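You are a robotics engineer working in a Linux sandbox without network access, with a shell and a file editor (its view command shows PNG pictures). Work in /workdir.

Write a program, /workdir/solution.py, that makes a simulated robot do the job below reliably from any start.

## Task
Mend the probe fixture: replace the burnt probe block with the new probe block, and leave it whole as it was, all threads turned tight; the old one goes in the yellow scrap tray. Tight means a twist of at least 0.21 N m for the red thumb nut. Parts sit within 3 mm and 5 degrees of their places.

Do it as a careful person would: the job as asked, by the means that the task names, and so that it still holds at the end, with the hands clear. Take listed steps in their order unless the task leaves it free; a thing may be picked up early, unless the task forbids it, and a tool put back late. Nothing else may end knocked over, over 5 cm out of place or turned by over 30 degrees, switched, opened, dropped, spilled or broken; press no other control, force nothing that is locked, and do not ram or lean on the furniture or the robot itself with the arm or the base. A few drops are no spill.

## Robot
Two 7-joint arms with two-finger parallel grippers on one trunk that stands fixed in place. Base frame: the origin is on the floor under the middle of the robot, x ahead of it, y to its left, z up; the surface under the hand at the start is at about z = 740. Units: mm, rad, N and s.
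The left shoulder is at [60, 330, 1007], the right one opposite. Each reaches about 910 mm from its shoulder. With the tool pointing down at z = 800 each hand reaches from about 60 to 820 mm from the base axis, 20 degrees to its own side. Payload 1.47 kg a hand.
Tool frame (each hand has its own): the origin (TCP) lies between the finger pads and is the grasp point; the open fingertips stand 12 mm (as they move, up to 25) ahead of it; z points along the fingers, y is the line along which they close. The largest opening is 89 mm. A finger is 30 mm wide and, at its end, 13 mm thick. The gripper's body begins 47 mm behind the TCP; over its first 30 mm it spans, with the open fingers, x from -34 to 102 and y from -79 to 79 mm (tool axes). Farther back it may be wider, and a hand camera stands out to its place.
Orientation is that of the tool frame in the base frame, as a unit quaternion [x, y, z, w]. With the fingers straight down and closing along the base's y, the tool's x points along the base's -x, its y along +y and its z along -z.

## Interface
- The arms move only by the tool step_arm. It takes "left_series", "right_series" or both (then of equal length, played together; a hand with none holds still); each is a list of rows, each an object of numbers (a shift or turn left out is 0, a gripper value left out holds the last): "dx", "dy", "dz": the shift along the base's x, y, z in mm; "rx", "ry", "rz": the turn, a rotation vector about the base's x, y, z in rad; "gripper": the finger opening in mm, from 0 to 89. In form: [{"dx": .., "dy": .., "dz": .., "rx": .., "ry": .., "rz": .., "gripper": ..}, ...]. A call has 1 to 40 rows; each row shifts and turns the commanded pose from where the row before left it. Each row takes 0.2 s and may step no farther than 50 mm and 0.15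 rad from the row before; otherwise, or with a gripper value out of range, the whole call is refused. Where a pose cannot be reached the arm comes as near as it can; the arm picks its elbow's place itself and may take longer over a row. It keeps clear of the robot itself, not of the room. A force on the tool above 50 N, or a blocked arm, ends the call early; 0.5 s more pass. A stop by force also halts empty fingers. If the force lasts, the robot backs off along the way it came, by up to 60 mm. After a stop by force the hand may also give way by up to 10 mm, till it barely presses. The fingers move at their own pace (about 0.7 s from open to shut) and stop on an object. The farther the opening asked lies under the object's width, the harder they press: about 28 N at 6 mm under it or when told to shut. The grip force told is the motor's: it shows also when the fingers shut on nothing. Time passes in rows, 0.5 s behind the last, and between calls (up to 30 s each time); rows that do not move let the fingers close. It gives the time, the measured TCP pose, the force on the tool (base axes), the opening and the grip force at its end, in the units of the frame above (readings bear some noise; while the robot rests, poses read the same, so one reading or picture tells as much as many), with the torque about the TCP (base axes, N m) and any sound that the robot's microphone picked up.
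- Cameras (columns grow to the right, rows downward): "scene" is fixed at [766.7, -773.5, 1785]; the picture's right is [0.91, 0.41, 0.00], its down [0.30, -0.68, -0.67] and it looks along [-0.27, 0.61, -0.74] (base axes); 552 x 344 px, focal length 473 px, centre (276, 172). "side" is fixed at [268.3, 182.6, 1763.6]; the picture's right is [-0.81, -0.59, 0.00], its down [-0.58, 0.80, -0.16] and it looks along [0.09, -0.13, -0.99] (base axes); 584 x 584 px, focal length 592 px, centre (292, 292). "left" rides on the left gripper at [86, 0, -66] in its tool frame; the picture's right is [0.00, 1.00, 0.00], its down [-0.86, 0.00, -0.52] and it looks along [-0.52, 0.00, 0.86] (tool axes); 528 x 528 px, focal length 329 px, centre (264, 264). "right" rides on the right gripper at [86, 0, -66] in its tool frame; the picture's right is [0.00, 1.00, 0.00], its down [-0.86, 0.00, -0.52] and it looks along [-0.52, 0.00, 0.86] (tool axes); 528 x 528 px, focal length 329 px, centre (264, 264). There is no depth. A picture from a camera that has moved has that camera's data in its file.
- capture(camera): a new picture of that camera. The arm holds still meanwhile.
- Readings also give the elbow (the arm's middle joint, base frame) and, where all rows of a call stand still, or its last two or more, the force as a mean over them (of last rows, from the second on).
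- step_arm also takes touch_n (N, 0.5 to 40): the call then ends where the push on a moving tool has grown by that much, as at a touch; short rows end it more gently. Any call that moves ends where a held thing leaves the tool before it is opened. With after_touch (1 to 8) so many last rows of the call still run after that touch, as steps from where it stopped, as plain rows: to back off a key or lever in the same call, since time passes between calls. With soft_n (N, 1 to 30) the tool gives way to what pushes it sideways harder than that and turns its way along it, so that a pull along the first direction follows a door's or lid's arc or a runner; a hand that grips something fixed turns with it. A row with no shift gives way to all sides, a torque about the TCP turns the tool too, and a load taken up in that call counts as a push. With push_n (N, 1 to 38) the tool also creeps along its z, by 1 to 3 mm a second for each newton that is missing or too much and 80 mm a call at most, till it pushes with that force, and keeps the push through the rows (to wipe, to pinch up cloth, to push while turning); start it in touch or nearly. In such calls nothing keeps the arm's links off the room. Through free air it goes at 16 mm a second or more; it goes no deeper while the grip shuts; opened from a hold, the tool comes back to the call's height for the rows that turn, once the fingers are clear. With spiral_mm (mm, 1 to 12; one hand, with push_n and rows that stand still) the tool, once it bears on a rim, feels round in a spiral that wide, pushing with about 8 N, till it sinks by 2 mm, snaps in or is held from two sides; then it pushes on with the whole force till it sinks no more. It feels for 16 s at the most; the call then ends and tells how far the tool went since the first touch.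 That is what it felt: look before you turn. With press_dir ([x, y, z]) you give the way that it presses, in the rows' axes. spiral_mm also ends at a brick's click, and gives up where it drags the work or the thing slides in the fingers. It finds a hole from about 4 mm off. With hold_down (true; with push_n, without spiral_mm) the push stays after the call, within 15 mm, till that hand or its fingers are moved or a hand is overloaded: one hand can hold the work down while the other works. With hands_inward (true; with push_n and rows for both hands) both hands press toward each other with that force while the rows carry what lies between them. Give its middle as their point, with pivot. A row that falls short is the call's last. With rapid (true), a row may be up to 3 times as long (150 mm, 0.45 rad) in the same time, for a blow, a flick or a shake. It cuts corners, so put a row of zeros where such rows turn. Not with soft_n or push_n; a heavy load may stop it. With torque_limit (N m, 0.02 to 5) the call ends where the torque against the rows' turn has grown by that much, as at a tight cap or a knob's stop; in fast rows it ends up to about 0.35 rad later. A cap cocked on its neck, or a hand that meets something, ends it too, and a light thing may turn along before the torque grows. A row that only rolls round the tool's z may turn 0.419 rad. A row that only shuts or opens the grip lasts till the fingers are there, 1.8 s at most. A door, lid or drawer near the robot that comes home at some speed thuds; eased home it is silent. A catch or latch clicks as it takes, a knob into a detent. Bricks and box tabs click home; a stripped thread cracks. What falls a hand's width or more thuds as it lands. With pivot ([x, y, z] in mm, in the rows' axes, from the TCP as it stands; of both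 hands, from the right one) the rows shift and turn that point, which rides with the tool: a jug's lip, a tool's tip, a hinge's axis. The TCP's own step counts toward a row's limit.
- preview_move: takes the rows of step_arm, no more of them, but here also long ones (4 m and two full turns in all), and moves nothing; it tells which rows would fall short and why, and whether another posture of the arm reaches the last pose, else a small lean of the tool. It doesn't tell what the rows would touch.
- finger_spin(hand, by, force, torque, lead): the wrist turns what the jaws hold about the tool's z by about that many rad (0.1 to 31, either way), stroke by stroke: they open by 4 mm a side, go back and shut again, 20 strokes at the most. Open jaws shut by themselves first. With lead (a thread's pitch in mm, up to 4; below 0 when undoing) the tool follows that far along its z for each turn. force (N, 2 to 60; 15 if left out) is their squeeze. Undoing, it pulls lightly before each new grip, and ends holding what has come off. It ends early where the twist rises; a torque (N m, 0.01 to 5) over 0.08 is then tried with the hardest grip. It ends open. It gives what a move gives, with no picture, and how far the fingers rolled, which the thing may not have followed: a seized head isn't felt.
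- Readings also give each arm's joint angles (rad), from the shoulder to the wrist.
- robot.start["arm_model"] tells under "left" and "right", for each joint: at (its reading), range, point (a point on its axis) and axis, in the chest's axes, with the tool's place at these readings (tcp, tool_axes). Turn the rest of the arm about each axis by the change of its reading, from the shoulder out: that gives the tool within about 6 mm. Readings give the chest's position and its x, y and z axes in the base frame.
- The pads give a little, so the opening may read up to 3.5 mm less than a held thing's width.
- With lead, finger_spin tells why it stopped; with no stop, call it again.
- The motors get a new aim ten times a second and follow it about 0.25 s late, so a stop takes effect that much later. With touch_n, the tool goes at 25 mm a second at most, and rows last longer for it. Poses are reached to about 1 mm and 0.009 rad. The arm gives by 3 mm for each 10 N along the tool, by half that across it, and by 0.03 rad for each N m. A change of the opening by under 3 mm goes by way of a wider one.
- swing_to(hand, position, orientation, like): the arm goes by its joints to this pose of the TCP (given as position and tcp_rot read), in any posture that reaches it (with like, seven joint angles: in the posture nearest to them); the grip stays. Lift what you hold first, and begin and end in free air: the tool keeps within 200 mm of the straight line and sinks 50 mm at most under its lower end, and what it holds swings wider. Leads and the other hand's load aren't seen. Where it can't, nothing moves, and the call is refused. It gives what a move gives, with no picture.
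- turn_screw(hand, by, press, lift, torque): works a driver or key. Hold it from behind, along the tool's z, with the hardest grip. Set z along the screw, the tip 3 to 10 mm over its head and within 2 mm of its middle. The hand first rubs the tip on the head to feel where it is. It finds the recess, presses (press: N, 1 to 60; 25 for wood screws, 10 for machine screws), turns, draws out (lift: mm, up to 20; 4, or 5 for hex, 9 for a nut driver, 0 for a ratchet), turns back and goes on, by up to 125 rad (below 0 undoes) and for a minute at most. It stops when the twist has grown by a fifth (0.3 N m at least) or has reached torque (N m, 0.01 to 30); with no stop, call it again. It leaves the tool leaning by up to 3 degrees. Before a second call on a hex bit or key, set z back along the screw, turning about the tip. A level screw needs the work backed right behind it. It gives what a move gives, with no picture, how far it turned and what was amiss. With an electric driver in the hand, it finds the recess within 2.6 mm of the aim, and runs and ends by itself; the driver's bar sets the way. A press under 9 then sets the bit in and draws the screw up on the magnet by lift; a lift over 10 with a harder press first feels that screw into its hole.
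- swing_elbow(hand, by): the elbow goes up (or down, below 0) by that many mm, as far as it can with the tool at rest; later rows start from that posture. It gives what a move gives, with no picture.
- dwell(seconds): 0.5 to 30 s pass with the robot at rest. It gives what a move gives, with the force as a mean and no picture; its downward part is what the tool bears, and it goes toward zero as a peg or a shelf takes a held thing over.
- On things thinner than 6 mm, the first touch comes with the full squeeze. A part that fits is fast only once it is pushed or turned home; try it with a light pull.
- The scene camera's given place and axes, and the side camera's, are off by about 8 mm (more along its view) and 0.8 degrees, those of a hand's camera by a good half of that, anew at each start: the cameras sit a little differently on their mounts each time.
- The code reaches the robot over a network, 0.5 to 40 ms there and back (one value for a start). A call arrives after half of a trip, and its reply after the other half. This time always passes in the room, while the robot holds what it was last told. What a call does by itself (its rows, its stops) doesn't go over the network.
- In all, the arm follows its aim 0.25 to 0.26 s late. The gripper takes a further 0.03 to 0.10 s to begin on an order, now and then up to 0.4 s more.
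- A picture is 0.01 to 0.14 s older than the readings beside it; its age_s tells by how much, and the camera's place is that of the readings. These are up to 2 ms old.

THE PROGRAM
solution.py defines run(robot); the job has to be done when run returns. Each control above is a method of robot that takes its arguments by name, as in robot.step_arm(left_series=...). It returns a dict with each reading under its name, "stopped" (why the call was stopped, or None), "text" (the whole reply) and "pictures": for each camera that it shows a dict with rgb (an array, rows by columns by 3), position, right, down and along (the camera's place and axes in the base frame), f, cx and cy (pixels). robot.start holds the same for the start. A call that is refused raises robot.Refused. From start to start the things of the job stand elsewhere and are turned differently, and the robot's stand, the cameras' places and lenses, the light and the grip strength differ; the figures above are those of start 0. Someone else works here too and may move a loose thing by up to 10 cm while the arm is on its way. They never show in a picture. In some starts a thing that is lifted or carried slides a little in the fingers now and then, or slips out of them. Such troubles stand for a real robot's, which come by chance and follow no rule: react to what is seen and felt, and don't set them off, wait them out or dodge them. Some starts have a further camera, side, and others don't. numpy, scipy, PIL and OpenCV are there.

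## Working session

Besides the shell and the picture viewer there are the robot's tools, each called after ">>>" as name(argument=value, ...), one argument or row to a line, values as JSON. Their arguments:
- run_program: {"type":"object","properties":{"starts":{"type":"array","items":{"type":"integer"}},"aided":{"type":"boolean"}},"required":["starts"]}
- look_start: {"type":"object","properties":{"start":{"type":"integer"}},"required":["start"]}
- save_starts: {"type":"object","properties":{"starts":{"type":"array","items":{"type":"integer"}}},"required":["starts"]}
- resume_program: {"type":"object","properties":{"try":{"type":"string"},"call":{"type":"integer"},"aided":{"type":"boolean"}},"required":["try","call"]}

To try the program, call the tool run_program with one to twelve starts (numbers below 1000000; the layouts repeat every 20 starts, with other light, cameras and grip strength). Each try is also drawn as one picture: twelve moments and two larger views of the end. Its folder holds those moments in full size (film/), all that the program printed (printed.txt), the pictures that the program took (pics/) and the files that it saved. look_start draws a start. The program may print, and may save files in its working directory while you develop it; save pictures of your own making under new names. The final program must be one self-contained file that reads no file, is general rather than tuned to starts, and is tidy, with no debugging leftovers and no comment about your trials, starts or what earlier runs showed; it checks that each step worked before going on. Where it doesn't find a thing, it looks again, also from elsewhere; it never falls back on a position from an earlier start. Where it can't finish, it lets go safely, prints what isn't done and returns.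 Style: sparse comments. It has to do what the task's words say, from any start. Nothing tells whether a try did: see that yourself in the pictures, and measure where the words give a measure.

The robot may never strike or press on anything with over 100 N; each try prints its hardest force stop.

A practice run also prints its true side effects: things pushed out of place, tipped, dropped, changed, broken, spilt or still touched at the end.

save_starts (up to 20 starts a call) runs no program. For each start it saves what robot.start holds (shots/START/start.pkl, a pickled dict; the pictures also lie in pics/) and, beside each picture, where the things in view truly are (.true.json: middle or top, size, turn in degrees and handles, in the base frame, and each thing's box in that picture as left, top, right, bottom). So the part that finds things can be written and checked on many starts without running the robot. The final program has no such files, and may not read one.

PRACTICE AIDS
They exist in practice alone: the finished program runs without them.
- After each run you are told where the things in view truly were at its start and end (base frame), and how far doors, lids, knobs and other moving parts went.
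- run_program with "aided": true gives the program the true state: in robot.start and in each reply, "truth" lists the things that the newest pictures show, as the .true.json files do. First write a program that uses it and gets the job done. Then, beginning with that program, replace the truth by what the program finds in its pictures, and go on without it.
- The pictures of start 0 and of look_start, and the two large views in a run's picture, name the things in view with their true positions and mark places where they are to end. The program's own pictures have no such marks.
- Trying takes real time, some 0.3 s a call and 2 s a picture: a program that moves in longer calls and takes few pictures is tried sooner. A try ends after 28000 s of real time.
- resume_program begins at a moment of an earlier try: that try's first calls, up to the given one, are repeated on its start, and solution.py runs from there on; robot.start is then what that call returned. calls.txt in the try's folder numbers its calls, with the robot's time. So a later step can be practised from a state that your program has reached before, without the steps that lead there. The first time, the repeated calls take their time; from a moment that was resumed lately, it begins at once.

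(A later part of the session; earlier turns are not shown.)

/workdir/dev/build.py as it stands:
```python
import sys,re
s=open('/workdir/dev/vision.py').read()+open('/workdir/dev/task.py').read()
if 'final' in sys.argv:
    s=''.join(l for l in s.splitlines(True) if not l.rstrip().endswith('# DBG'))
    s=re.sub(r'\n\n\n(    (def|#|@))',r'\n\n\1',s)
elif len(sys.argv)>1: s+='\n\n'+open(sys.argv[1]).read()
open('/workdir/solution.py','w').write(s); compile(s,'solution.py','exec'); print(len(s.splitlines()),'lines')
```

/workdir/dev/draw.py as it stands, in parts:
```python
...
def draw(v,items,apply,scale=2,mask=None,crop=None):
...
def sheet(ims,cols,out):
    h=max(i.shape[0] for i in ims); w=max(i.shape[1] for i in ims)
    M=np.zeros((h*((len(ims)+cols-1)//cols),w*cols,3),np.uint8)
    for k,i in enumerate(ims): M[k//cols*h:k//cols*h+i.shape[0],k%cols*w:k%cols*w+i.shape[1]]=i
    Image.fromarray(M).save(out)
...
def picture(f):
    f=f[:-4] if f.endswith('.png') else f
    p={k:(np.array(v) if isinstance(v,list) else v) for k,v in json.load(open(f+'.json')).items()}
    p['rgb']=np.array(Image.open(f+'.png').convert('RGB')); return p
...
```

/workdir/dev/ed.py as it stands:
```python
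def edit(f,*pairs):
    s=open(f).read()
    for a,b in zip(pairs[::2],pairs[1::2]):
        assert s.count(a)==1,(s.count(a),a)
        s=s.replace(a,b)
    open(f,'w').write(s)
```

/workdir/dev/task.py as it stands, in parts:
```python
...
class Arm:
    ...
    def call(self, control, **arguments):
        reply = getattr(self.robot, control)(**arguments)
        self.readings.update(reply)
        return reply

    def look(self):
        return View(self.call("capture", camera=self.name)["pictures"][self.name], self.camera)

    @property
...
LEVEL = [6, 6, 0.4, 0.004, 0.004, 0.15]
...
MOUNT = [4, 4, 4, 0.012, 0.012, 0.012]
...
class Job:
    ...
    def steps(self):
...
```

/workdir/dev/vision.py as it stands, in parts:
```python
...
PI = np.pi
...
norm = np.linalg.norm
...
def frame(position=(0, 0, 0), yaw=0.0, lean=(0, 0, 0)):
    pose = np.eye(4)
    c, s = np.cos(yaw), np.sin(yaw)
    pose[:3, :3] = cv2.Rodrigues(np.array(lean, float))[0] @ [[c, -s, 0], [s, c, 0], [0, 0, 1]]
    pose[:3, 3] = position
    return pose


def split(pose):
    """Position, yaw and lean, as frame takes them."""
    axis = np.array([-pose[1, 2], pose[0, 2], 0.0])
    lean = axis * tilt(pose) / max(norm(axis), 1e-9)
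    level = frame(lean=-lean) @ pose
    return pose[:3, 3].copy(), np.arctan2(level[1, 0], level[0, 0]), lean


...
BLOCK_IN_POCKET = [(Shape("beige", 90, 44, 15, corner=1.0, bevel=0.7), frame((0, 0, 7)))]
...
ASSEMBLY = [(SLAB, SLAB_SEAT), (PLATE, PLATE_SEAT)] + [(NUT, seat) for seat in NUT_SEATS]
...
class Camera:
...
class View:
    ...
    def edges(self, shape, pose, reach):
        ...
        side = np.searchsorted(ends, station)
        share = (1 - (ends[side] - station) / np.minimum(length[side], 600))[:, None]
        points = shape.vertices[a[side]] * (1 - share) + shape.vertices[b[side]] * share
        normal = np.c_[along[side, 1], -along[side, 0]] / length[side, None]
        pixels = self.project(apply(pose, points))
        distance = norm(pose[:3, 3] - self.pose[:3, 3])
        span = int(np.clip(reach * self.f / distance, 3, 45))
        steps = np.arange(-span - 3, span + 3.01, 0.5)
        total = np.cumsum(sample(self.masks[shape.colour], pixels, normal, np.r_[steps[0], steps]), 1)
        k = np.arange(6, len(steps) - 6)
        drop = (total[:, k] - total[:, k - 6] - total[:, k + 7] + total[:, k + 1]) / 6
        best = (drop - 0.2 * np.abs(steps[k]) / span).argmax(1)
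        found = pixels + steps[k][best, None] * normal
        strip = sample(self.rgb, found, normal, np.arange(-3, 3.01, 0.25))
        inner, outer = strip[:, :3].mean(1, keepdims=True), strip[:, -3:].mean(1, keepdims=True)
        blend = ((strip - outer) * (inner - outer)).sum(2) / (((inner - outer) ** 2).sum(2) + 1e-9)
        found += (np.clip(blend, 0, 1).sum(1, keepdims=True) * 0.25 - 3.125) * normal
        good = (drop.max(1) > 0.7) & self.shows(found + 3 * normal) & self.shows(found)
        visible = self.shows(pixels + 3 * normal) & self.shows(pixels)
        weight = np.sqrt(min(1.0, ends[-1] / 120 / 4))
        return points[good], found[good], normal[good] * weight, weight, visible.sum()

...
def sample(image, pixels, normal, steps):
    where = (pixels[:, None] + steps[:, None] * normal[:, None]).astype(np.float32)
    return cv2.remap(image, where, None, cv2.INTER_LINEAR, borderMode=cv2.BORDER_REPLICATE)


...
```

View /workdir/my/a.png

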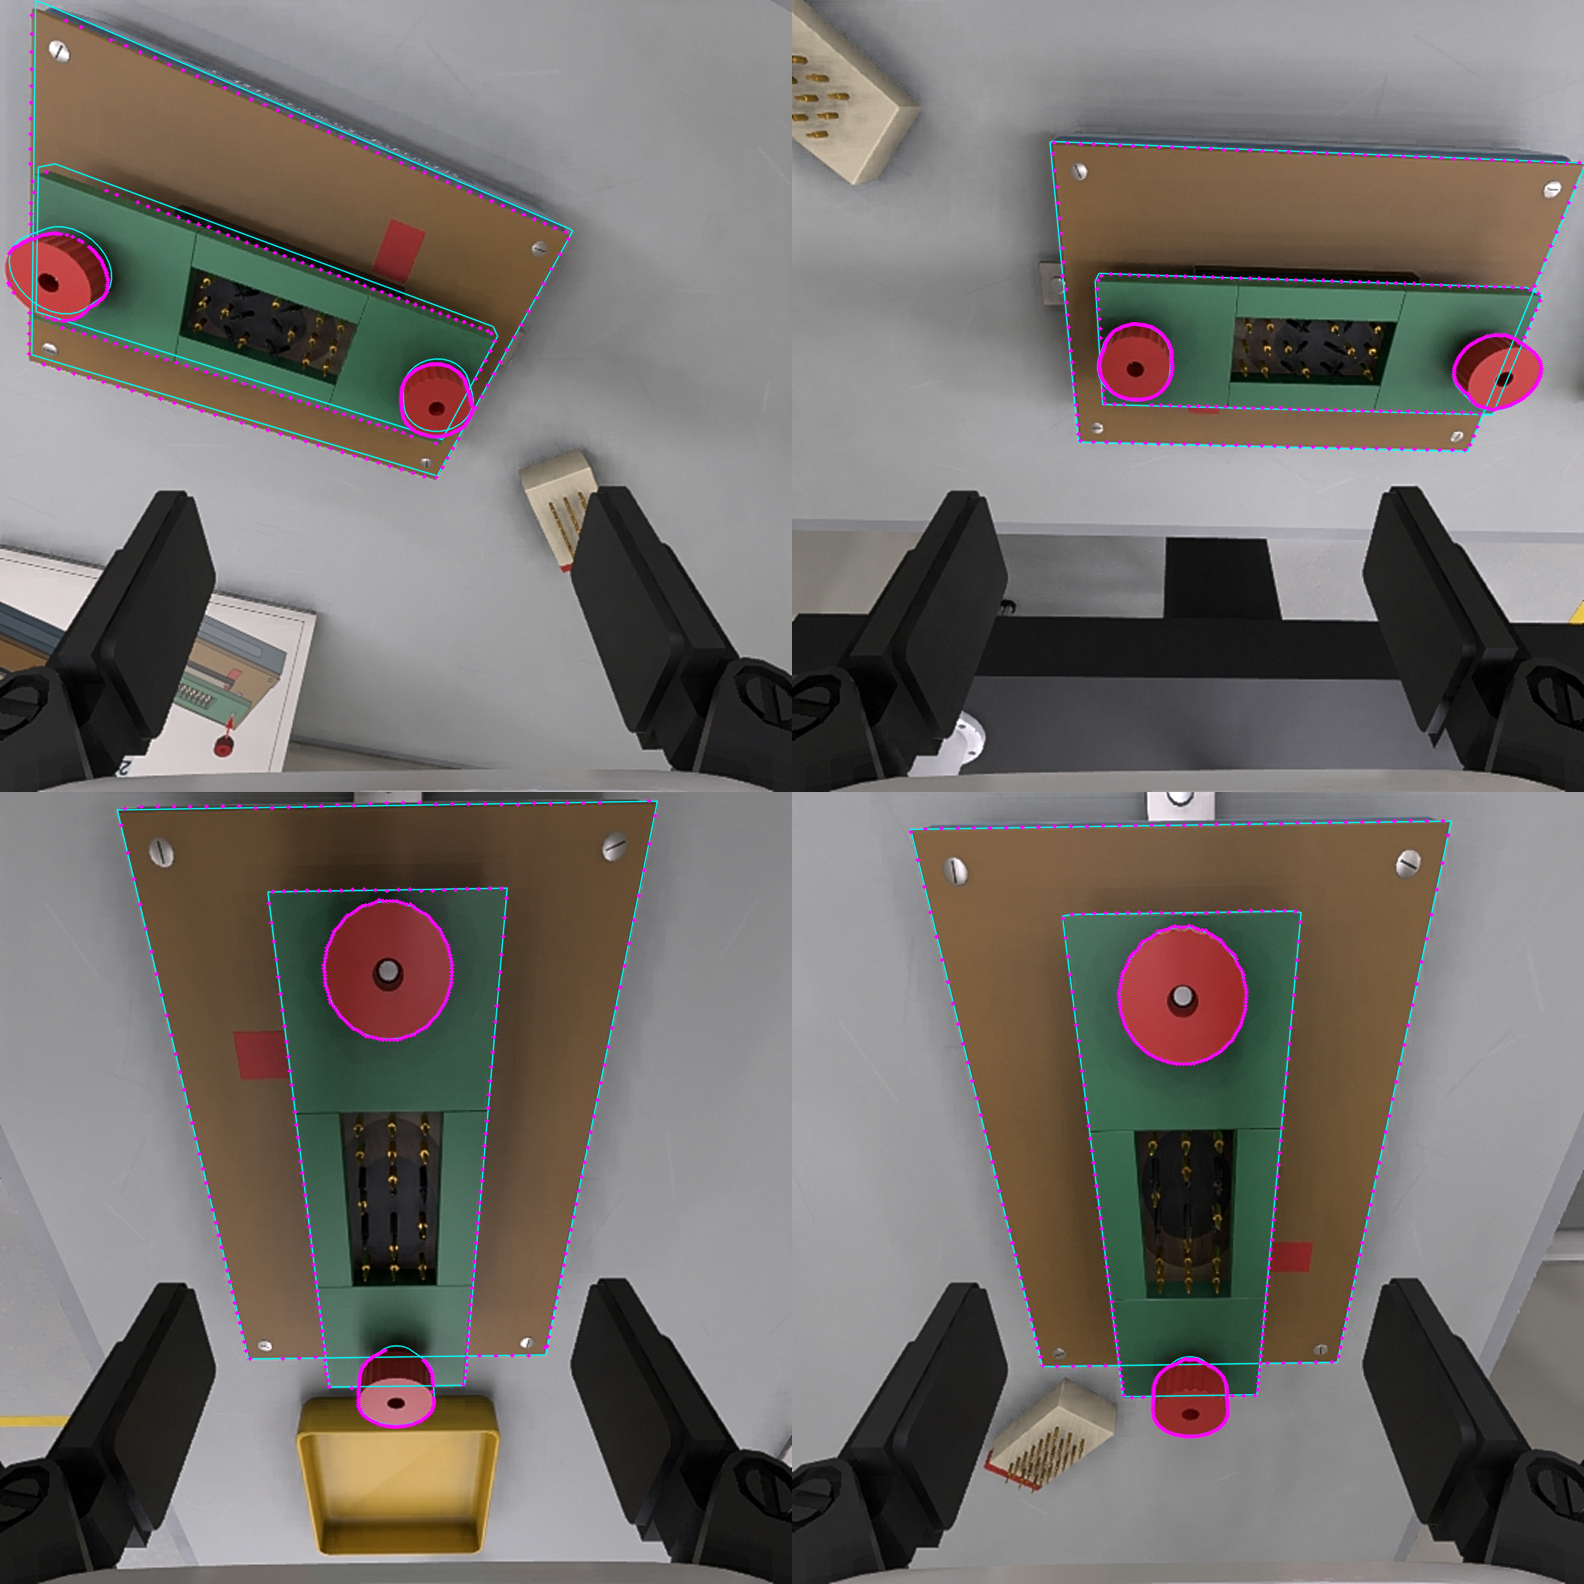

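```bash
cd /workdir && python3 - <<'E'
import sys; sys.path.insert(0,'dev')
from ed import edit
edit('dev/vision.py',
'''        total = np.cumsum(sample(self.masks[shape.colour], pixels, normal, np.r_[steps[0], steps]), 1)
        k = np.arange(6, len(steps) - 6)
        drop = (total[:, k] - total[:, k - 6] - total[:, k + 7] + total[:, k + 1]) / 6
        best = (drop - 0.2 * np.abs(steps[k]) / span).argmax(1)
''','''        k = np.arange(6, len(steps) - 6)

        def either_side(image):
            total = np.cumsum(sample(image, pixels, normal, np.r_[steps[0], steps]), 1)
            return (total[:, k - 1] - total[:, k - 6]) / 5, (total[:, k + 7] - total[:, k + 2]) / 5

        within, beyond = either_side(self.masks[shape.colour])
        contrast = norm(np.subtract(*either_side(self.rgb)), axis=2) / self.level
        score = within * (0.4 * (1 - beyond) + 0.6 * contrast / (contrast + 0.08))
        best = (score - 0.15 * np.abs(steps[k]) / span).argmax(1)
''',
'''(drop.max(1) > 0.7)''','''(score.max(1) > 0.36)''')
edit('dev/task.py',
'''    def look(self):
''','''    def look(self):
        self.call("dwell", seconds=0.5)
''')
E
cat > dev/tail.py <<'E'
import pickle as _pk
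_rec, _n = [], {}
_vi, _fit, _run = View.__init__, fit, run
def _view_init(self, picture, camera):
    _vi(self, picture, camera)
    self.key = np.array(picture["position"])
View.__init__ = _view_init
def fit(model, pose, views, spread, reach=10.0, mount_spread=None):
    import sys
    mount = views[0].camera.mount.copy()
    out = _fit(model, pose, views, spread, reach, mount_spread)
    names = {id(v): k for k, v in globals().items() if isinstance(v, Shape)}
    _rec.append(dict(by=sys._getframe(1).f_code.co_name, model=[(names.get(id(s), 'POCKET'), t) for s, t in model], pose=pose, views=[v.key for v in views], spread=spread, reach=reach, ms=mount_spread, mount=mount, balance=views[0].camera.balance, out=out))
    return out
def run(robot):
    try: _run(robot)
    finally: _pk.dump(_rec, open('fits.pkl', 'wb'))
E
python3 dev/build.py; cat > dev/t_old.py <<'E'
import sys,pickle,types
sys.path.insert(0,'dev'); sys.path.insert(0,'.')
from solution import *
from draw import *
np.set_printoptions(suppress=True,precision=2,linewidth=200)
ims=[]
for s,x in ((20,447),(21,547)):
    fs=sorted(glob.glob('runs/015_start%d/pics/*right.png'%s)); cam=Camera(picture(fs[0])); F=frame((x,20,790.2),PI/2)
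    V=[View(picture(f),cam) for f in fs[1:]]
    fit(ASSEMBLY[:1],F,V[:2]+[v for v in V if v.nominal[2,3]<960][:4],[.01]*3+[1e-4]*3,8,MOUNT); print(cam.mount)
    for v in [v for v in V if v.nominal[2,3]<960][:2]:
        q,sup=fit(BLOCK_IN_POCKET,F,[v],LEVEL,1.5); print(split(q),sup)
        ims+=[draw(v,[(BLOCK_IN_POCKET[0][0],q@BLOCK_IN_POCKET[0][1])],apply,2,None,(150,120,380,460))]
sheet(ims,4,'my/a.png')
E
python3 dev/t_old.py; python3 dev/t_dims.py | sed -n '9,11p;21,24p;26,34p'; python3 dev/t_start.py | cut -c1-170
```

```text
947 lines
[ 1.05  2.5  -3.54 -0.01  0.    0.  ]
(array([447.02,  20.12, 790.22]), np.float64(1.5711024740399888), array([0., 0., 0.])) 0.9416666666666667
(array([447.12,  19.69, 790.29]), np.float64(1.5720069805742007), array([ 0., -0.,  0.])) 0.65
[-0.82 -3.39 -5.79  0.    0.02  0.  ]
(array([546.43,  18.8 , 790.24]), np.float64(1.5691898677956875), array([ 0., -0.,  0.])) 0.95
(array([546.01,  18.8 , 790.43]), np.float64(1.5590846790510138), array([ 0., -0.,  0.])) 0.8017241379310345
8 (array([447.5 ,  19.85, 790.  ]), np.float64(1.5700737380786098), array([-0.,  0.,  0.])) 0.9485744737543299 [ 1.46  1.48  3.63 -0.33  0.13  0.24] 1.1806273460388184
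3 (array([447.55,  19.9 , 790.  ]), np.float64(1.5694603289643945), array([-0.,  0.,  0.])) 0.9471428571428572 [ 1.72  1.57  3.61 -0.3   0.03  0.25] 0.45421552658081055
2 (array([447.49,  19.82, 790.  ]), np.float64(1.5715351465032583), array([-0.,  0.,  0.])) 0.95 [ 1.45  1.46  3.59 -0.32  0.14  0.08] 0.30803680419921875
(array([496.69, 316.02, 739.11]), np.float64(-1.990447386972059), array([-0.  , -0.01,  0.  ])) 1.0
(array([495.79, 315.74, 739.3 ]), np.float64(-1.989132310652024), array([-0.02,  0.  ,  0.  ])) 0.9833333333333333
(array([495.86, 316.45, 740.15]), np.float64(-1.9920136683611047), array([-0.01,  0.  ,  0.  ])) 0.8833333333333333
(array([495.91, 316.19, 740.02]), np.float64(-1.989289666933142), array([-0.,  0.,  0.])) 0.9222222222222223
runs/009_start0/new2.pkl (array([  0.62,  -0.22, -36.78]), np.float64(0.00022007755971519994), array([ 0.  , -0.01,  0.  ])) 0.93 [496.11 316.97 740.12]
runs/009_start0/new3.pkl (array([  0.98,  -0.62, -37.11]), np.float64(-0.0005822391441346618), array([ 0.  , -0.01,  0.  ])) 0.97 [448.27  21.53 839.18]
runs/009_start0/new4.pkl (array([  2.81,  -0.73, -37.3 ]), np.float64(0.006596702283511531), array([0.  , 0.01, 0.  ])) 0.81 [447.14  22.2  789.59]
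runs/009_start0/old4.pkl (array([  0.1 ,   0.59, -34.49]), np.float64(-0.004202476737176182), array([-0.  , -0.01,  0.  ])) 0.91 [447.09  21.2  840.71]
runs/009_start0/old5.pkl (array([  0.1 ,   0.67, -34.58]), np.float64(-0.0022792364236221205), array([-0., -0.,  0.])) 0.95 [ 447.87 -258.2   840.62]
runs/005_start0/lift.pkl (array([  1.67,  -0.45, -29.44]), np.float64(0.0006046419217006342), array([ 0.  , -0.03,  0.  ])) 0.97 [448.81 -51.22 858.63]
runs/005_start0/lift2.pkl (array([  2.07,  -0.42, -29.59]), np.float64(0.0002179858242543878), array([ 0.  , -0.04,  0.  ])) 0.98 [447.66 -97.44 851.18]
runs/007_start0/plate2.pkl (array([ -0.46,   0.93, -22.12]), np.float64(-0.008149894702459115), array([0., 0., 0.])) 0.92 [447.63  20.9  811.98]
runs/007_start0/plate3.pkl (array([ -1.14,   0.8 , -21.67]), np.float64(-0.008441544080032804), array([0., 0., 0.])) 0.91 [447.3   20.28 846.43]
0 1.3 0.4 0.4 [(array([ 0. ,  1.2, -5.5]), 89.8, 0.68), (array([ 37.5, 135.4,  -4.2]), 58.8, 0.3)] 
     [([1.0, 4.0, -3.0], -0.2, 0.8), ([258.0, -165.0, 1.0], None, 0.48), ([263.0, -199.0, 0.0], None, 0.38), ([6.0, 17.0, -2.0], None, 0.66)]
1 1.3 0.4 0.3 [(array([ 1.1, -0.8, -2.4]), 89.6, 0.87), (array([ 47.3, -17.9,  -1.8]), 49.7, 0.32)] 
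     [([3.0, 1.0, -1.0], -0.5, 0.88), ([273.0, -219.0, 2.0], None, 0.39), ([234.0, -237.0, -1.0], None, 0.26), ([-19.0, -313.0, 0.0], -136.6, 0.56)]
2 1.3 0.4 0.4 [(array([0.4, 5.5, 3.6]), 90.3, 0.62), (array([21.3,  2.5,  3.5]), 73.0, 0.24)] 
     [([2.0, 6.0, -1.0], 0.6, 0.99), ([403.0, -13.0, -0.0], None, 0.2), ([131.0, -282.0, -1.0], None, 0.38), ([152.0, -138.0, 0.0], -37.6, 0.46)]
3 1.3 0.4 0.4 [(array([-3.4, -4.4, 11.7]), 89.8, 0.52), (array([-47.6,  10.7,  11.1]), 52.1, 0.28)] 
     [([-1.0, -3.0, 3.0], 1.2, 0.84), ([212.0, -46.0, -0.0], None, 0.17), ([220.0, -68.0, 1.0], None, 0.46), ([-128.0, -181.0, -0.0], None, 0.17)]
4 1.3 0.3 0.4 [(array([-4.1, -1.8,  1.6]), 89.8, 0.66), (array([-37.3, -11.6,   2.9]), 118.5, 0.26)] 
     [([-4.0, -0.0, 1.0], -1.6, 0.97), ([180.0, 34.0, 0.0], None, 0.19), ([209.0, 1.0, 1.0], None, 0.49), ([19.0, -23.0, 0.0], None, 0.45)]
5 1.5 0.4 0.4 [(array([-0.5, -0.8,  1.7]), 86.9, 0.71), (array([48. , 13.8,  0.5]), 128.2, 0.24)] 
     [([7.0, -2.0, -3.0], -0.4, 1.0), ([393.0, -288.0, -0.0], None, 0.42), ([216.0, -158.0, 0.0], None, 0.33), ([206.0, -124.0, 0.0], None, 0.51)]
6 1.3 0.4 0.5 [(array([-7.4,  2.3, -0.2]), 90.0, 0.63), (array([-23.7,  -0.3,   5.6]), 109.6, 0.17)] 
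     [([-9.0, 2.0, -1.0], -0.2, 0.97), ([152.0, 119.0, 1.0], None, 0.51), ([159.0, 75.0, 0.0], None, 0.36), ([-29.0, 19.0, -1.0], None, 0.56)]
7 1.5 0.4 0.4 [(array([ 2.4, -3.7,  5.2]), 90.1, 0.72), (array([ 53.8, 118.5,   4.4]), 44.2, 0.31)] 
     [([3.0, -5.0, -2.0], 0.7, 0.96), ([203.0, -139.0, -0.0], None, 0.36), ([194.0, -92.0, 1.0], None, 0.49), ([18.0, -28.0, -2.0], None, 0.54)]
8 1.5 0.4 0.4 [(array([-6.1, -5.8,  9. ]), 90.1, 0.58), (array([-36.1,  -6.2,  18.1]), 115.8, 0.16)] 
     [([-2.0, -4.0, -2.0], -0.4, 0.99), ([333.0, -137.0, 0.0], None, 0.21), ([355.0, -184.0, 0.0], None, 0.38), ([393.0, -317.0, 1.0], None, 0.3)]
9 1.2 0.3 0.3 [(array([0.8, 2.5, 2.2]), 93.9, 0.49), (array([56.2, 37.4,  3.5]), 148.3, 0.26)] 
     [([2.0, 3.0, -2.0], 0.5, 0.93), ([192.0, -53.0, 1.0], None, 0.45), ([198.0, -40.0, 1.0], None, 0.43), ([202.0, -85.0, 0.0], None, 0.43)]
10 1.2 0.4 0.5 [(array([-12.6,   8.1,  -3.4]), 90.2, 0.62), (array([-26. ,  -2.6, -13.4]), 109.5, 0.13)] 
     [([-13.0, 10.0, -4.0], 0.3, 0.88), ([-33.0, -176.0, -0.0], None, 0.18), ([462.0, -83.0, -1.0], None, 0.38), ([488.0, -30.0, 0.0], None, 0.42)]
11 1.3 0.3 0.3 [(array([-10. ,   1.6,   2.1]), 89.3, 0.64), (array([14.7,  5.8,  1.4]), 108.9, 0.26)] 
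     [([3.0, 2.0, -3.0], -0.4, 0.97), ([122.0, -165.0, -0.0], None, 0.19), ([-9.0, 19.0, -1.0], None, 0.57), ([15.0, -17.0, -1.0], None, 0.54)]
12 1.1 0.3 0.3 [(array([ 2.7, -4.1,  2.7]), 90.0, 0.57), (array([-11.6,  -2.3,   0.9]), 78.6, 0.32)] 
     [([5.0, -5.0, -1.0], 0.6, 0.93), ([195.0, 58.0, 1.0], None, 0.51), ([41.0, -135.0, -0.0], -81.6, 0.26), ([209.0, 29.0, -0.0], None, 0.43)]
13 1.1 0.3 0.3 [(array([-3.8,  0.8,  6. ]), 90.2, 0.69), (array([63.8, 48.1,  7.2]), 160.7, 0.29)] 
     [([1.0, 3.0, -1.0], -0.0, 0.96), ([215.0, -78.0, 1.0], None, 0.53), ([206.0, -102.0, 1.0], None, 0.36), ([-72.0, -443.0, -0.0], 160.2, 0.23)]
14 1.1 0.3 0.4 [(array([ 4.5, -1.6, -5.8]), 88.0, 0.45), (array([49.9, 15.4, -7.8]), 128.4, 0.14)] 
     [([-3.0, 6.0, 1.0], 0.8, 0.93), ([62.0, -231.0, -0.0], None, 0.33), ([19.0, 31.0, 0.0], None, 0.38), ([22.0, -15.0, 0.0], None, 0.46)]
15 1.1 0.3 0.3 [(array([ 2.7,  0.6, -5.9]), 90.0, 0.83), (array([ 46.1, -14.8,  -4.7]), 52.6, 0.28)] 
     [([3.0, 2.0, -2.0], -0.1, 0.82), ([157.0, -272.0, -0.0], None, 0.6), ([-74.0, -215.0, -1.0], None, 0.21), ([182.0, -263.0, 0.0], None, 0.44)]
16 1.1 0.3 0.4 [(array([ 5.4, -0.6, -9.9]), 89.1, 0.71), (array([29.1,  3.9, -9.3]), 109.0, 0.29)] 
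     [([4.0, 0.0, -2.0], -0.2, 0.79), ([269.0, -162.0, -0.0], None, 0.3), ([48.0, -280.0, -0.0], None, 0.26), ([302.0, -216.0, 0.0], None, 0.33)]
17 1.1 0.3 0.3 [(array([ 1.9,  0.9, -5.1]), 89.8, 0.95), (array([-58.5, -31.8,  -5.1]), 147.0, 0.39)] 
     [([332.0, -153.0, -0.0], None, 0.42), ([138.0, -171.0, -1.0], -147.6, 0.22), ([330.0, -152.0, 1.0], None, 0.42), ([358.0, -166.0, -0.0], None, 0.37)]
18 1.1 0.3 0.3 [(array([-0.9, -2. , -4.9]), 92.0, 0.7), (array([ -1. , -42.1,  -2.3]), 92.6, 0.13)] 
     [([-6.0, -0.0, -1.0], 1.7, 0.7), ([222.0, -29.0, 1.0], None, 0.45), ([274.0, -201.0, 1.0], None, 0.26), ([228.0, -74.0, -0.0], None, 0.45)]
19 1.4 0.4 0.4 [(array([ 0.5,  0.1, -3.8]), 89.8, 0.83), (array([47.9, 16.8, -3.7]), 130.4, 0.24)] 
     [([-1.0, 1.0, -3.0], 1.0, 0.89), ([183.0, -356.0, 1.0], None, 0.47), ([191.0, -398.0, 0.0], None, 0.38), ([-40.0, -324.0, -0.0], -22.5, 0.2)]
```

```bash
cd /workdir && ls && cat dev/vision.py
```

```text
dev
lib_explore.py
my
pics
runs
shots
solution.py
start0
t2.py
t3.py
t4.py
t5.py
t_cal.py
tools_lay.py
tools_m.py
tools_mont.py
tools_sum.py
"""Mend the probe fixture: swap the burnt probe block for the new one."""
import cv2
import numpy as np
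from scipy.spatial.transform import Rotation

PI = np.pi
FLIP = np.diag([-1.0, 1.0, -1.0])  # tool axes to hand axes, whose z is up when the fingers point down
inv = np.linalg.inv
norm = np.linalg.norm


# Geometry: poses are 4 x 4 matrices in the base frame.

def frame(position=(0, 0, 0), yaw=0.0, lean=(0, 0, 0)):
    pose = np.eye(4)
    c, s = np.cos(yaw), np.sin(yaw)
    pose[:3, :3] = cv2.Rodrigues(np.array(lean, float))[0] @ [[c, -s, 0], [s, c, 0], [0, 0, 1]]
    pose[:3, 3] = position
    return pose


def split(pose):
    """Position, yaw and lean, as frame takes them."""
    axis = np.array([-pose[1, 2], pose[0, 2], 0.0])
    lean = axis * tilt(pose) / max(norm(axis), 1e-9)
    level = frame(lean=-lean) @ pose
    return pose[:3, 3].copy(), np.arctan2(level[1, 0], level[0, 0]), lean


def tilt(pose):
    return np.arctan2(norm(pose[:2, 2]), pose[2, 2])


def nudged(pose, change):
    return pose @ frame(change[:3], lean=change[3:6])


def raised(pose, height):
    return frame((0, 0, height)) @ pose


def apply(pose, points):
    return np.asarray(points, float) @ pose[:3, :3].T + pose[:3, 3]


def wrap(angle):
    return (angle + PI) % (2 * PI) - PI


class Shape:
    """A convex solid of one colour, standing on its origin, with rounded corners and bevelled edges."""

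    def __init__(self, colour, length, width, height, corner=0.0, bevel=0.0, foot=None):
        self.colour, self.half, self.height = colour, np.array([length, width]) / 2, height
        self.round = corner * 2 >= length
        rise, inset = foot or (bevel, bevel)
        levels = {(0.0, inset), (rise, 0.0), (height - bevel, 0.0), (height, bevel)}
        arc = np.linspace(0, PI / 2, 8 if self.round else 3)
        vertices = []
        for z, cut in levels:
            radius = max(corner - cut, 0.0)
            quarter = self.half - cut - radius + radius * np.c_[np.cos(arc), np.sin(arc)]
            vertices += [(x * i, y * j, z) for x, y in quarter for i in (-1, 1) for j in (-1, 1)]
        self.vertices = np.unique(np.round(vertices, 3), axis=0)
        xs, ys = (np.linspace(-half, half, int(half / 6) + 2) for half in self.half)
        self.base = np.array([(x, y, 0) for x in xs for y in ys]) * (0.75 if self.round else 1)

    def ring(self, margin=0.0, z=0.0, count=24):
        angle = np.arange(count) * 2 * PI / count
        unit = np.c_[np.cos(angle), np.sin(angle)]
        if not self.round:
            unit /= np.abs(unit).max(1, keepdims=True)
        return np.c_[unit * (self.half + margin), np.full(count, z)]

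    def covers(self, pose, points, margin=0.0):
        """Which points lie over or under the solid."""
        hull = cv2.convexHull(apply(pose, self.vertices)[:, :2].astype(np.float32))[:, 0]
        along = np.roll(hull, -1, 0) - hull
        normal = np.c_[along[:, 1], -along[:, 0]] / (norm(along, axis=1)[:, None] + 1e-9)
        return (points[..., :2] @ normal.T - (hull * normal).sum(1)).max(-1) <= margin


SLAB = Shape("brown", 216, 146, 5, bevel=0.4)
PLATE = Shape("green", 176, 56, 10)
NUT = Shape("red", 27.7, 27.7, 19.1, corner=13.85, foot=(7.6, 6))
BLOCK = Shape("beige", 90, 44, 22, corner=1.0, bevel=0.7)
TRAY = Shape("yellow", 160, 130, 28, corner=10, bevel=1.0)
PINNED_BLOCK = Shape(None, 90, 44, 36)
BLOCK_IN_POCKET = [(Shape("beige", 90, 44, 15, corner=1.0, bevel=0.7), frame((0, 0, 7)))]
TRAY_WALLS = [(Shape(None, 160, 130, 4), frame())]
TRAY_WALLS += [(Shape(None, 8, 130, 28), frame((x, 0, 0))) for x in (-76, 76)]
TRAY_WALLS += [(Shape(None, 160, 8, 28), frame((0, y, 0))) for y in (-61, 61)]

# The fixture's frame lies in the middle of its top, with x toward the red mark.
FIXTURE_HEIGHT = 50
SLAB_SEAT = frame((0, 0, -SLAB.height))
PLATE_SEAT = frame((0, 0, 22))
NUT_SEATS = [frame((72, 0, 32)), frame((-72, 0, 32))]
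ASSEMBLY = [(SLAB, SLAB_SEAT), (PLATE, PLATE_SEAT)] + [(NUT, seat) for seat in NUT_SEATS]
FIXED = [(Shape(None, 226, 156, FIXTURE_HEIGHT), frame((0, 0, -FIXTURE_HEIGHT))),
         (Shape(None, 280, 30, 10), frame((0, 0, -FIXTURE_HEIGHT))), (Shape(None, 100, 52, 8), frame())]
FIXED += [(Shape(None, 8, 8, 44), frame((x, 0, 0))) for x in (-72, 72)]
RED_MARK = [(x, y, 0) for x in (38, 44) for y in (36, 42, 48)]
RED_STRIPE = [(41, y, 22) for y in range(-16, 17, 4)]


# Seeing

class Camera:
    def __init__(self, picture):
        rgb = picture["rgb"][::3, ::3].reshape(-1, 3).astype(np.float32)
        high, low = rgb.max(1), rgb.min(1)
        grey = np.median(rgb[(high > 60) & (high - low < 0.25 * high)], 0)
        self.balance = grey.mean() / grey
        self.mount = np.zeros(6)


class View:
    def __init__(self, picture, camera):
        self.camera, self.f = camera, picture["f"]
        self.centre = np.array([picture["cx"], picture["cy"]]) - 0.5
        self.nominal = frame(picture["position"])
        u, _, v = np.linalg.svd(np.c_[picture["right"], picture["down"], picture["along"]])
        self.nominal[:3, :3] = u @ v
        self.rgb = (picture["rgb"] * camera.balance / 255).astype(np.float32)
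        self.size = np.array(self.rgb.shape[1::-1])
        smooth = cv2.GaussianBlur(self.rgb, (0, 0), 0.7)
        hue, sat, val = cv2.split(cv2.cvtColor(smooth, cv2.COLOR_RGB2HSV))
        warm = smooth[..., 0] > 1.21 * smooth[..., 1]
        grey = (sat < 0.1) & (val > 0.22)
        self.level = np.median(val[grey]) if grey.sum() > 2000 else 0.6
        self.sat, self.val = sat, val
        dark = (val < 0.5 * self.level) & (sat * val < 0.06 * self.level) | (val < 0.22 * self.level)
        dark[:int(0.52 * self.size[1])] = False
        self.fingers = cv2.dilate(cv2.morphologyEx(dark.astype(np.uint8), cv2.MORPH_OPEN, np.ones((5, 5))),
                                  np.ones((3, 3))).astype(np.float32)
        red = ((hue < 14) | (hue > 335)) & (sat > 0.22)
        masks = {"red": red,
                 "green": (hue > 70) & (hue < 180) & (sat > 0.14),
                 "brown": (hue > 16) & (hue < 38) & (sat > 0.3),
                 "yellow": (hue > 34) & (hue < 58) & (sat > 0.55),
                 "beige": (hue > 20) & (hue < 62) & (sat > 0.11) & (sat < 0.46) & ~warm
                 & (sat * val > 0.05 * self.level) | red}
        self.masks = {name: (mask & ~dark & (val > 0.15 * self.level)).astype(np.float32)
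                      for name, mask in masks.items()}

    @property
    def pose(self):
        return nudged(self.nominal, self.camera.mount)

    def project(self, points, pose=None):
        pose = self.pose if pose is None else pose
        local = (points - pose[:3, 3]) @ pose[:3, :3]
        return local[..., :2] / np.maximum(local[..., 2:], 1.0) * self.f + self.centre

    def shows(self, pixels, border=2):
        inside = ((pixels > border) & (pixels < self.size - 1 - border)).all(-1)
        return inside & (pick(self.fingers, pixels) == 0)

    def votes(self, colour, points):
        """1 where a point has the colour, -1 where it has not, 0 where it is out of sight."""
        pixels = self.project(points)
        return (2 * pick(self.masks[colour], pixels) - 1) * self.shows(pixels)

    def edges(self, shape, pose, reach):
        """Look for the shape's outline within reach (mm) of where it would be at this pose."""
        corners = self.project(apply(pose, shape.vertices))
        hull = cv2.convexHull(corners.astype(np.float32), returnPoints=False).ravel()
        a, b = hull, np.roll(hull, -1)
        along = corners[b] - corners[a]
        length = norm(along, axis=1)
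        ends = np.cumsum(np.minimum(length, 600))
        station = np.arange(0.5, 120) * ends[-1] / 120
        side = np.searchsorted(ends, station)
        share = (1 - (ends[side] - station) / np.minimum(length[side], 600))[:, None]
        points = shape.vertices[a[side]] * (1 - share) + shape.vertices[b[side]] * share
        normal = np.c_[along[side, 1], -along[side, 0]] / length[side, None]
        pixels = self.project(apply(pose, points))
        distance = norm(pose[:3, 3] - self.pose[:3, 3])
        span = int(np.clip(reach * self.f / distance, 3, 45))
        steps = np.arange(-span - 3, span + 3.01, 0.5)
        k = np.arange(6, len(steps) - 6)

        def either_side(image):
            total = np.cumsum(sample(image, pixels, normal, np.r_[steps[0], steps]), 1)
            return (total[:, k - 1] - total[:, k - 6]) / 5, (total[:, k + 7] - total[:, k + 2]) / 5

        within, beyond = either_side(self.masks[shape.colour])
        contrast = norm(np.subtract(*either_side(self.rgb)), axis=2) / self.level
        score = within * (0.4 * (1 - beyond) + 0.6 * contrast / (contrast + 0.08))
        best = (score - 0.15 * np.abs(steps[k]) / span).argmax(1)
        found = pixels + steps[k][best, None] * normal
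        strip = sample(self.rgb, found, normal, np.arange(-3, 3.01, 0.25))
        inner, outer = strip[:, :3].mean(1, keepdims=True), strip[:, -3:].mean(1, keepdims=True)
        blend = ((strip - outer) * (inner - outer)).sum(2) / (((inner - outer) ** 2).sum(2) + 1e-9)
        found += (np.clip(blend, 0, 1).sum(1, keepdims=True) * 0.25 - 3.125) * normal
        good = (score.max(1) > 0.36) & self.shows(found + 3 * normal) & self.shows(found)
        visible = self.shows(pixels + 3 * normal) & self.shows(pixels)
        weight = np.sqrt(min(1.0, ends[-1] / 120 / 4))
        return points[good], found[good], normal[good] * weight, weight, visible.sum()

    def hide(self, shape, pose):
        hull = cv2.convexHull(self.project(apply(pose, shape.vertices)).astype(np.int32))
        cv2.fillConvexPoly(self.fingers, hull, 1.0)

    def bare_table(self):
        if "table" not in self.masks:
            light = np.log(cv2.GaussianBlur(self.val, (0, 0), 1.3) + 0.02)
            slope = np.hypot(*np.gradient(light))
            plain = ((self.sat < 0.11) & (self.val > 0.45 * self.level) & (slope < 0.022)).astype(np.uint8)
            _, labels = cv2.connectedComponents(cv2.morphologyEx(plain, cv2.MORPH_OPEN, np.ones((9, 9))), connectivity=4)
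            areas = np.bincount(labels[:self.size[1] * 2 // 3].ravel(), minlength=2)
            table = (labels == 1 + areas[1:].argmax()).astype(np.uint8)
            self.masks["table"] = cv2.morphologyEx(table, cv2.MORPH_CLOSE, np.ones((11, 11))).astype(np.float32)
        return self.masks["table"]


def pick(image, pixels):
    column, row = np.moveaxis(np.clip(pixels + 0.5, 0, np.array(image.shape[1::-1]) - 1).astype(int), -1, 0)
    return image[row, column]


def sample(image, pixels, normal, steps):
    where = (pixels[:, None] + steps[:, None] * normal[:, None]).astype(np.float32)
    return cv2.remap(image, where, None, cv2.INTER_LINEAR, borderMode=cv2.BORDER_REPLICATE)


def fit(model, pose, views, spread, reach=10.0, mount_spread=None):
    """Fit the outlines of a model, a list of (shape, seat), to the views.

    spread: how far the pose may be off, in its own axes. With mount_spread the camera is calibrated too.
    Returns the pose and the share of the visible outline that was found.
    """
    camera = views[0].camera
    mount = camera.mount.copy()
    scale = np.r_[spread, mount_spread] if mount_spread is not None else np.array(spread, float)
    x = np.zeros(len(scale))

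    def misses(x, edges):
        change = x * scale
        placed = nudged(pose, change)
        eyes = {view: nudged(view.nominal, mount + change[6:]) if len(x) > 6 else view.pose for view in views}
        return np.concatenate([((view.project(apply(placed @ seat, points), eyes[view]) - found) * normal).sum(1)
                               for view, seat, (points, found, normal, _, _) in edges])

    for width in (reach, 0.7 * reach, 0.4 * reach, 0.2 * reach, 1.0, 1.0):
        placed = nudged(pose, x * scale)
        edges = [(view, seat, view.edges(shape, placed @ seat, width)) for view in views for shape, seat in model]
        for _ in range(4):
            miss = misses(x, edges)
            if len(miss) < 10:
                return pose, 0.0
            slope = np.array([(misses(x + 1e-4 * unit, edges) - miss) / 1e-4 for unit in np.eye(len(x))]).T
            trust = 1 / (1 + (miss / max(0.5, 1.5 * np.median(np.abs(miss)) * (width > 1))) ** 2)
            x -= np.linalg.solve(slope.T * trust @ slope + np.eye(len(x)), slope.T * trust @ miss + x)
        if len(x) > 6:
            camera.mount = mount + (x * scale)[6:]
    weights = np.concatenate([np.full(len(e[0]), e[3]) for _, _, e in edges])
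    hits = (np.abs(misses(x, edges)) < 1.3 * weights).sum()
    return nudged(pose, x * scale), hits / max(sum(e[4] for _, _, e in edges), 40 * len(edges))


def search(model, views, spots, count=4):
    """The level poses at these spots that best match the model's colours."""
    shape, seat = model[0]
    probes = apply(seat, shape.ring(-0.35 * shape.half.min(), shape.height / 2, 8))
    near = sum(np.maximum(view.votes(shape.colour, spots[:, None] + probes * [0.5, 0.5, 1]), 0).sum(1) for view in views)
    spots = spots[np.argsort(-near)[:min(1500, (near > 0).sum())]]
    if not len(spots):
        return []
    yaws = [0.0] if shape.round else np.arange(18) * PI / 18
    scores = np.zeros((len(spots), len(yaws)))
    for i, yaw in enumerate(yaws):
        for shape, seat in model:
            for sign, margin in ((1, -5), (-1, 4 + 0.35 * shape.height)):
                points = spots[:, None] + apply(frame(yaw=yaw) @ seat, shape.ring(margin, 0.6 * shape.height, 16))
                scores[:, i] += sign * sum(view.votes(shape.colour, points).mean(1) for view in views)
    poses = []
    while len(poses) < count and scores.max() > 0:
        spot, turn = np.unravel_index(scores.argmax(), scores.shape)
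        poses.append(frame(spots[spot], yaws[turn]))
        scores[norm(spots[:, :2] - spots[spot, :2], axis=1) < 25] = 0
    return poses


def grid(centre, radius, step):
    steps = np.arange(-radius, radius + 1, step)
    return np.array(centre, float)[:3] + np.array([(x, y, 0) for x in steps for y in steps])


def toward_red(pose, points, views):
    """The pose or its half turn, whichever has these points red; None if neither has."""
    options = [pose, pose @ frame(yaw=PI)]
    reds = [sum((view.votes("red", apply(option, points)) > 0).mean() for view in views) for option in options]
    return options[int(np.argmax(reds))] if abs(reds[0] - reds[1]) > 0.3 else None
```

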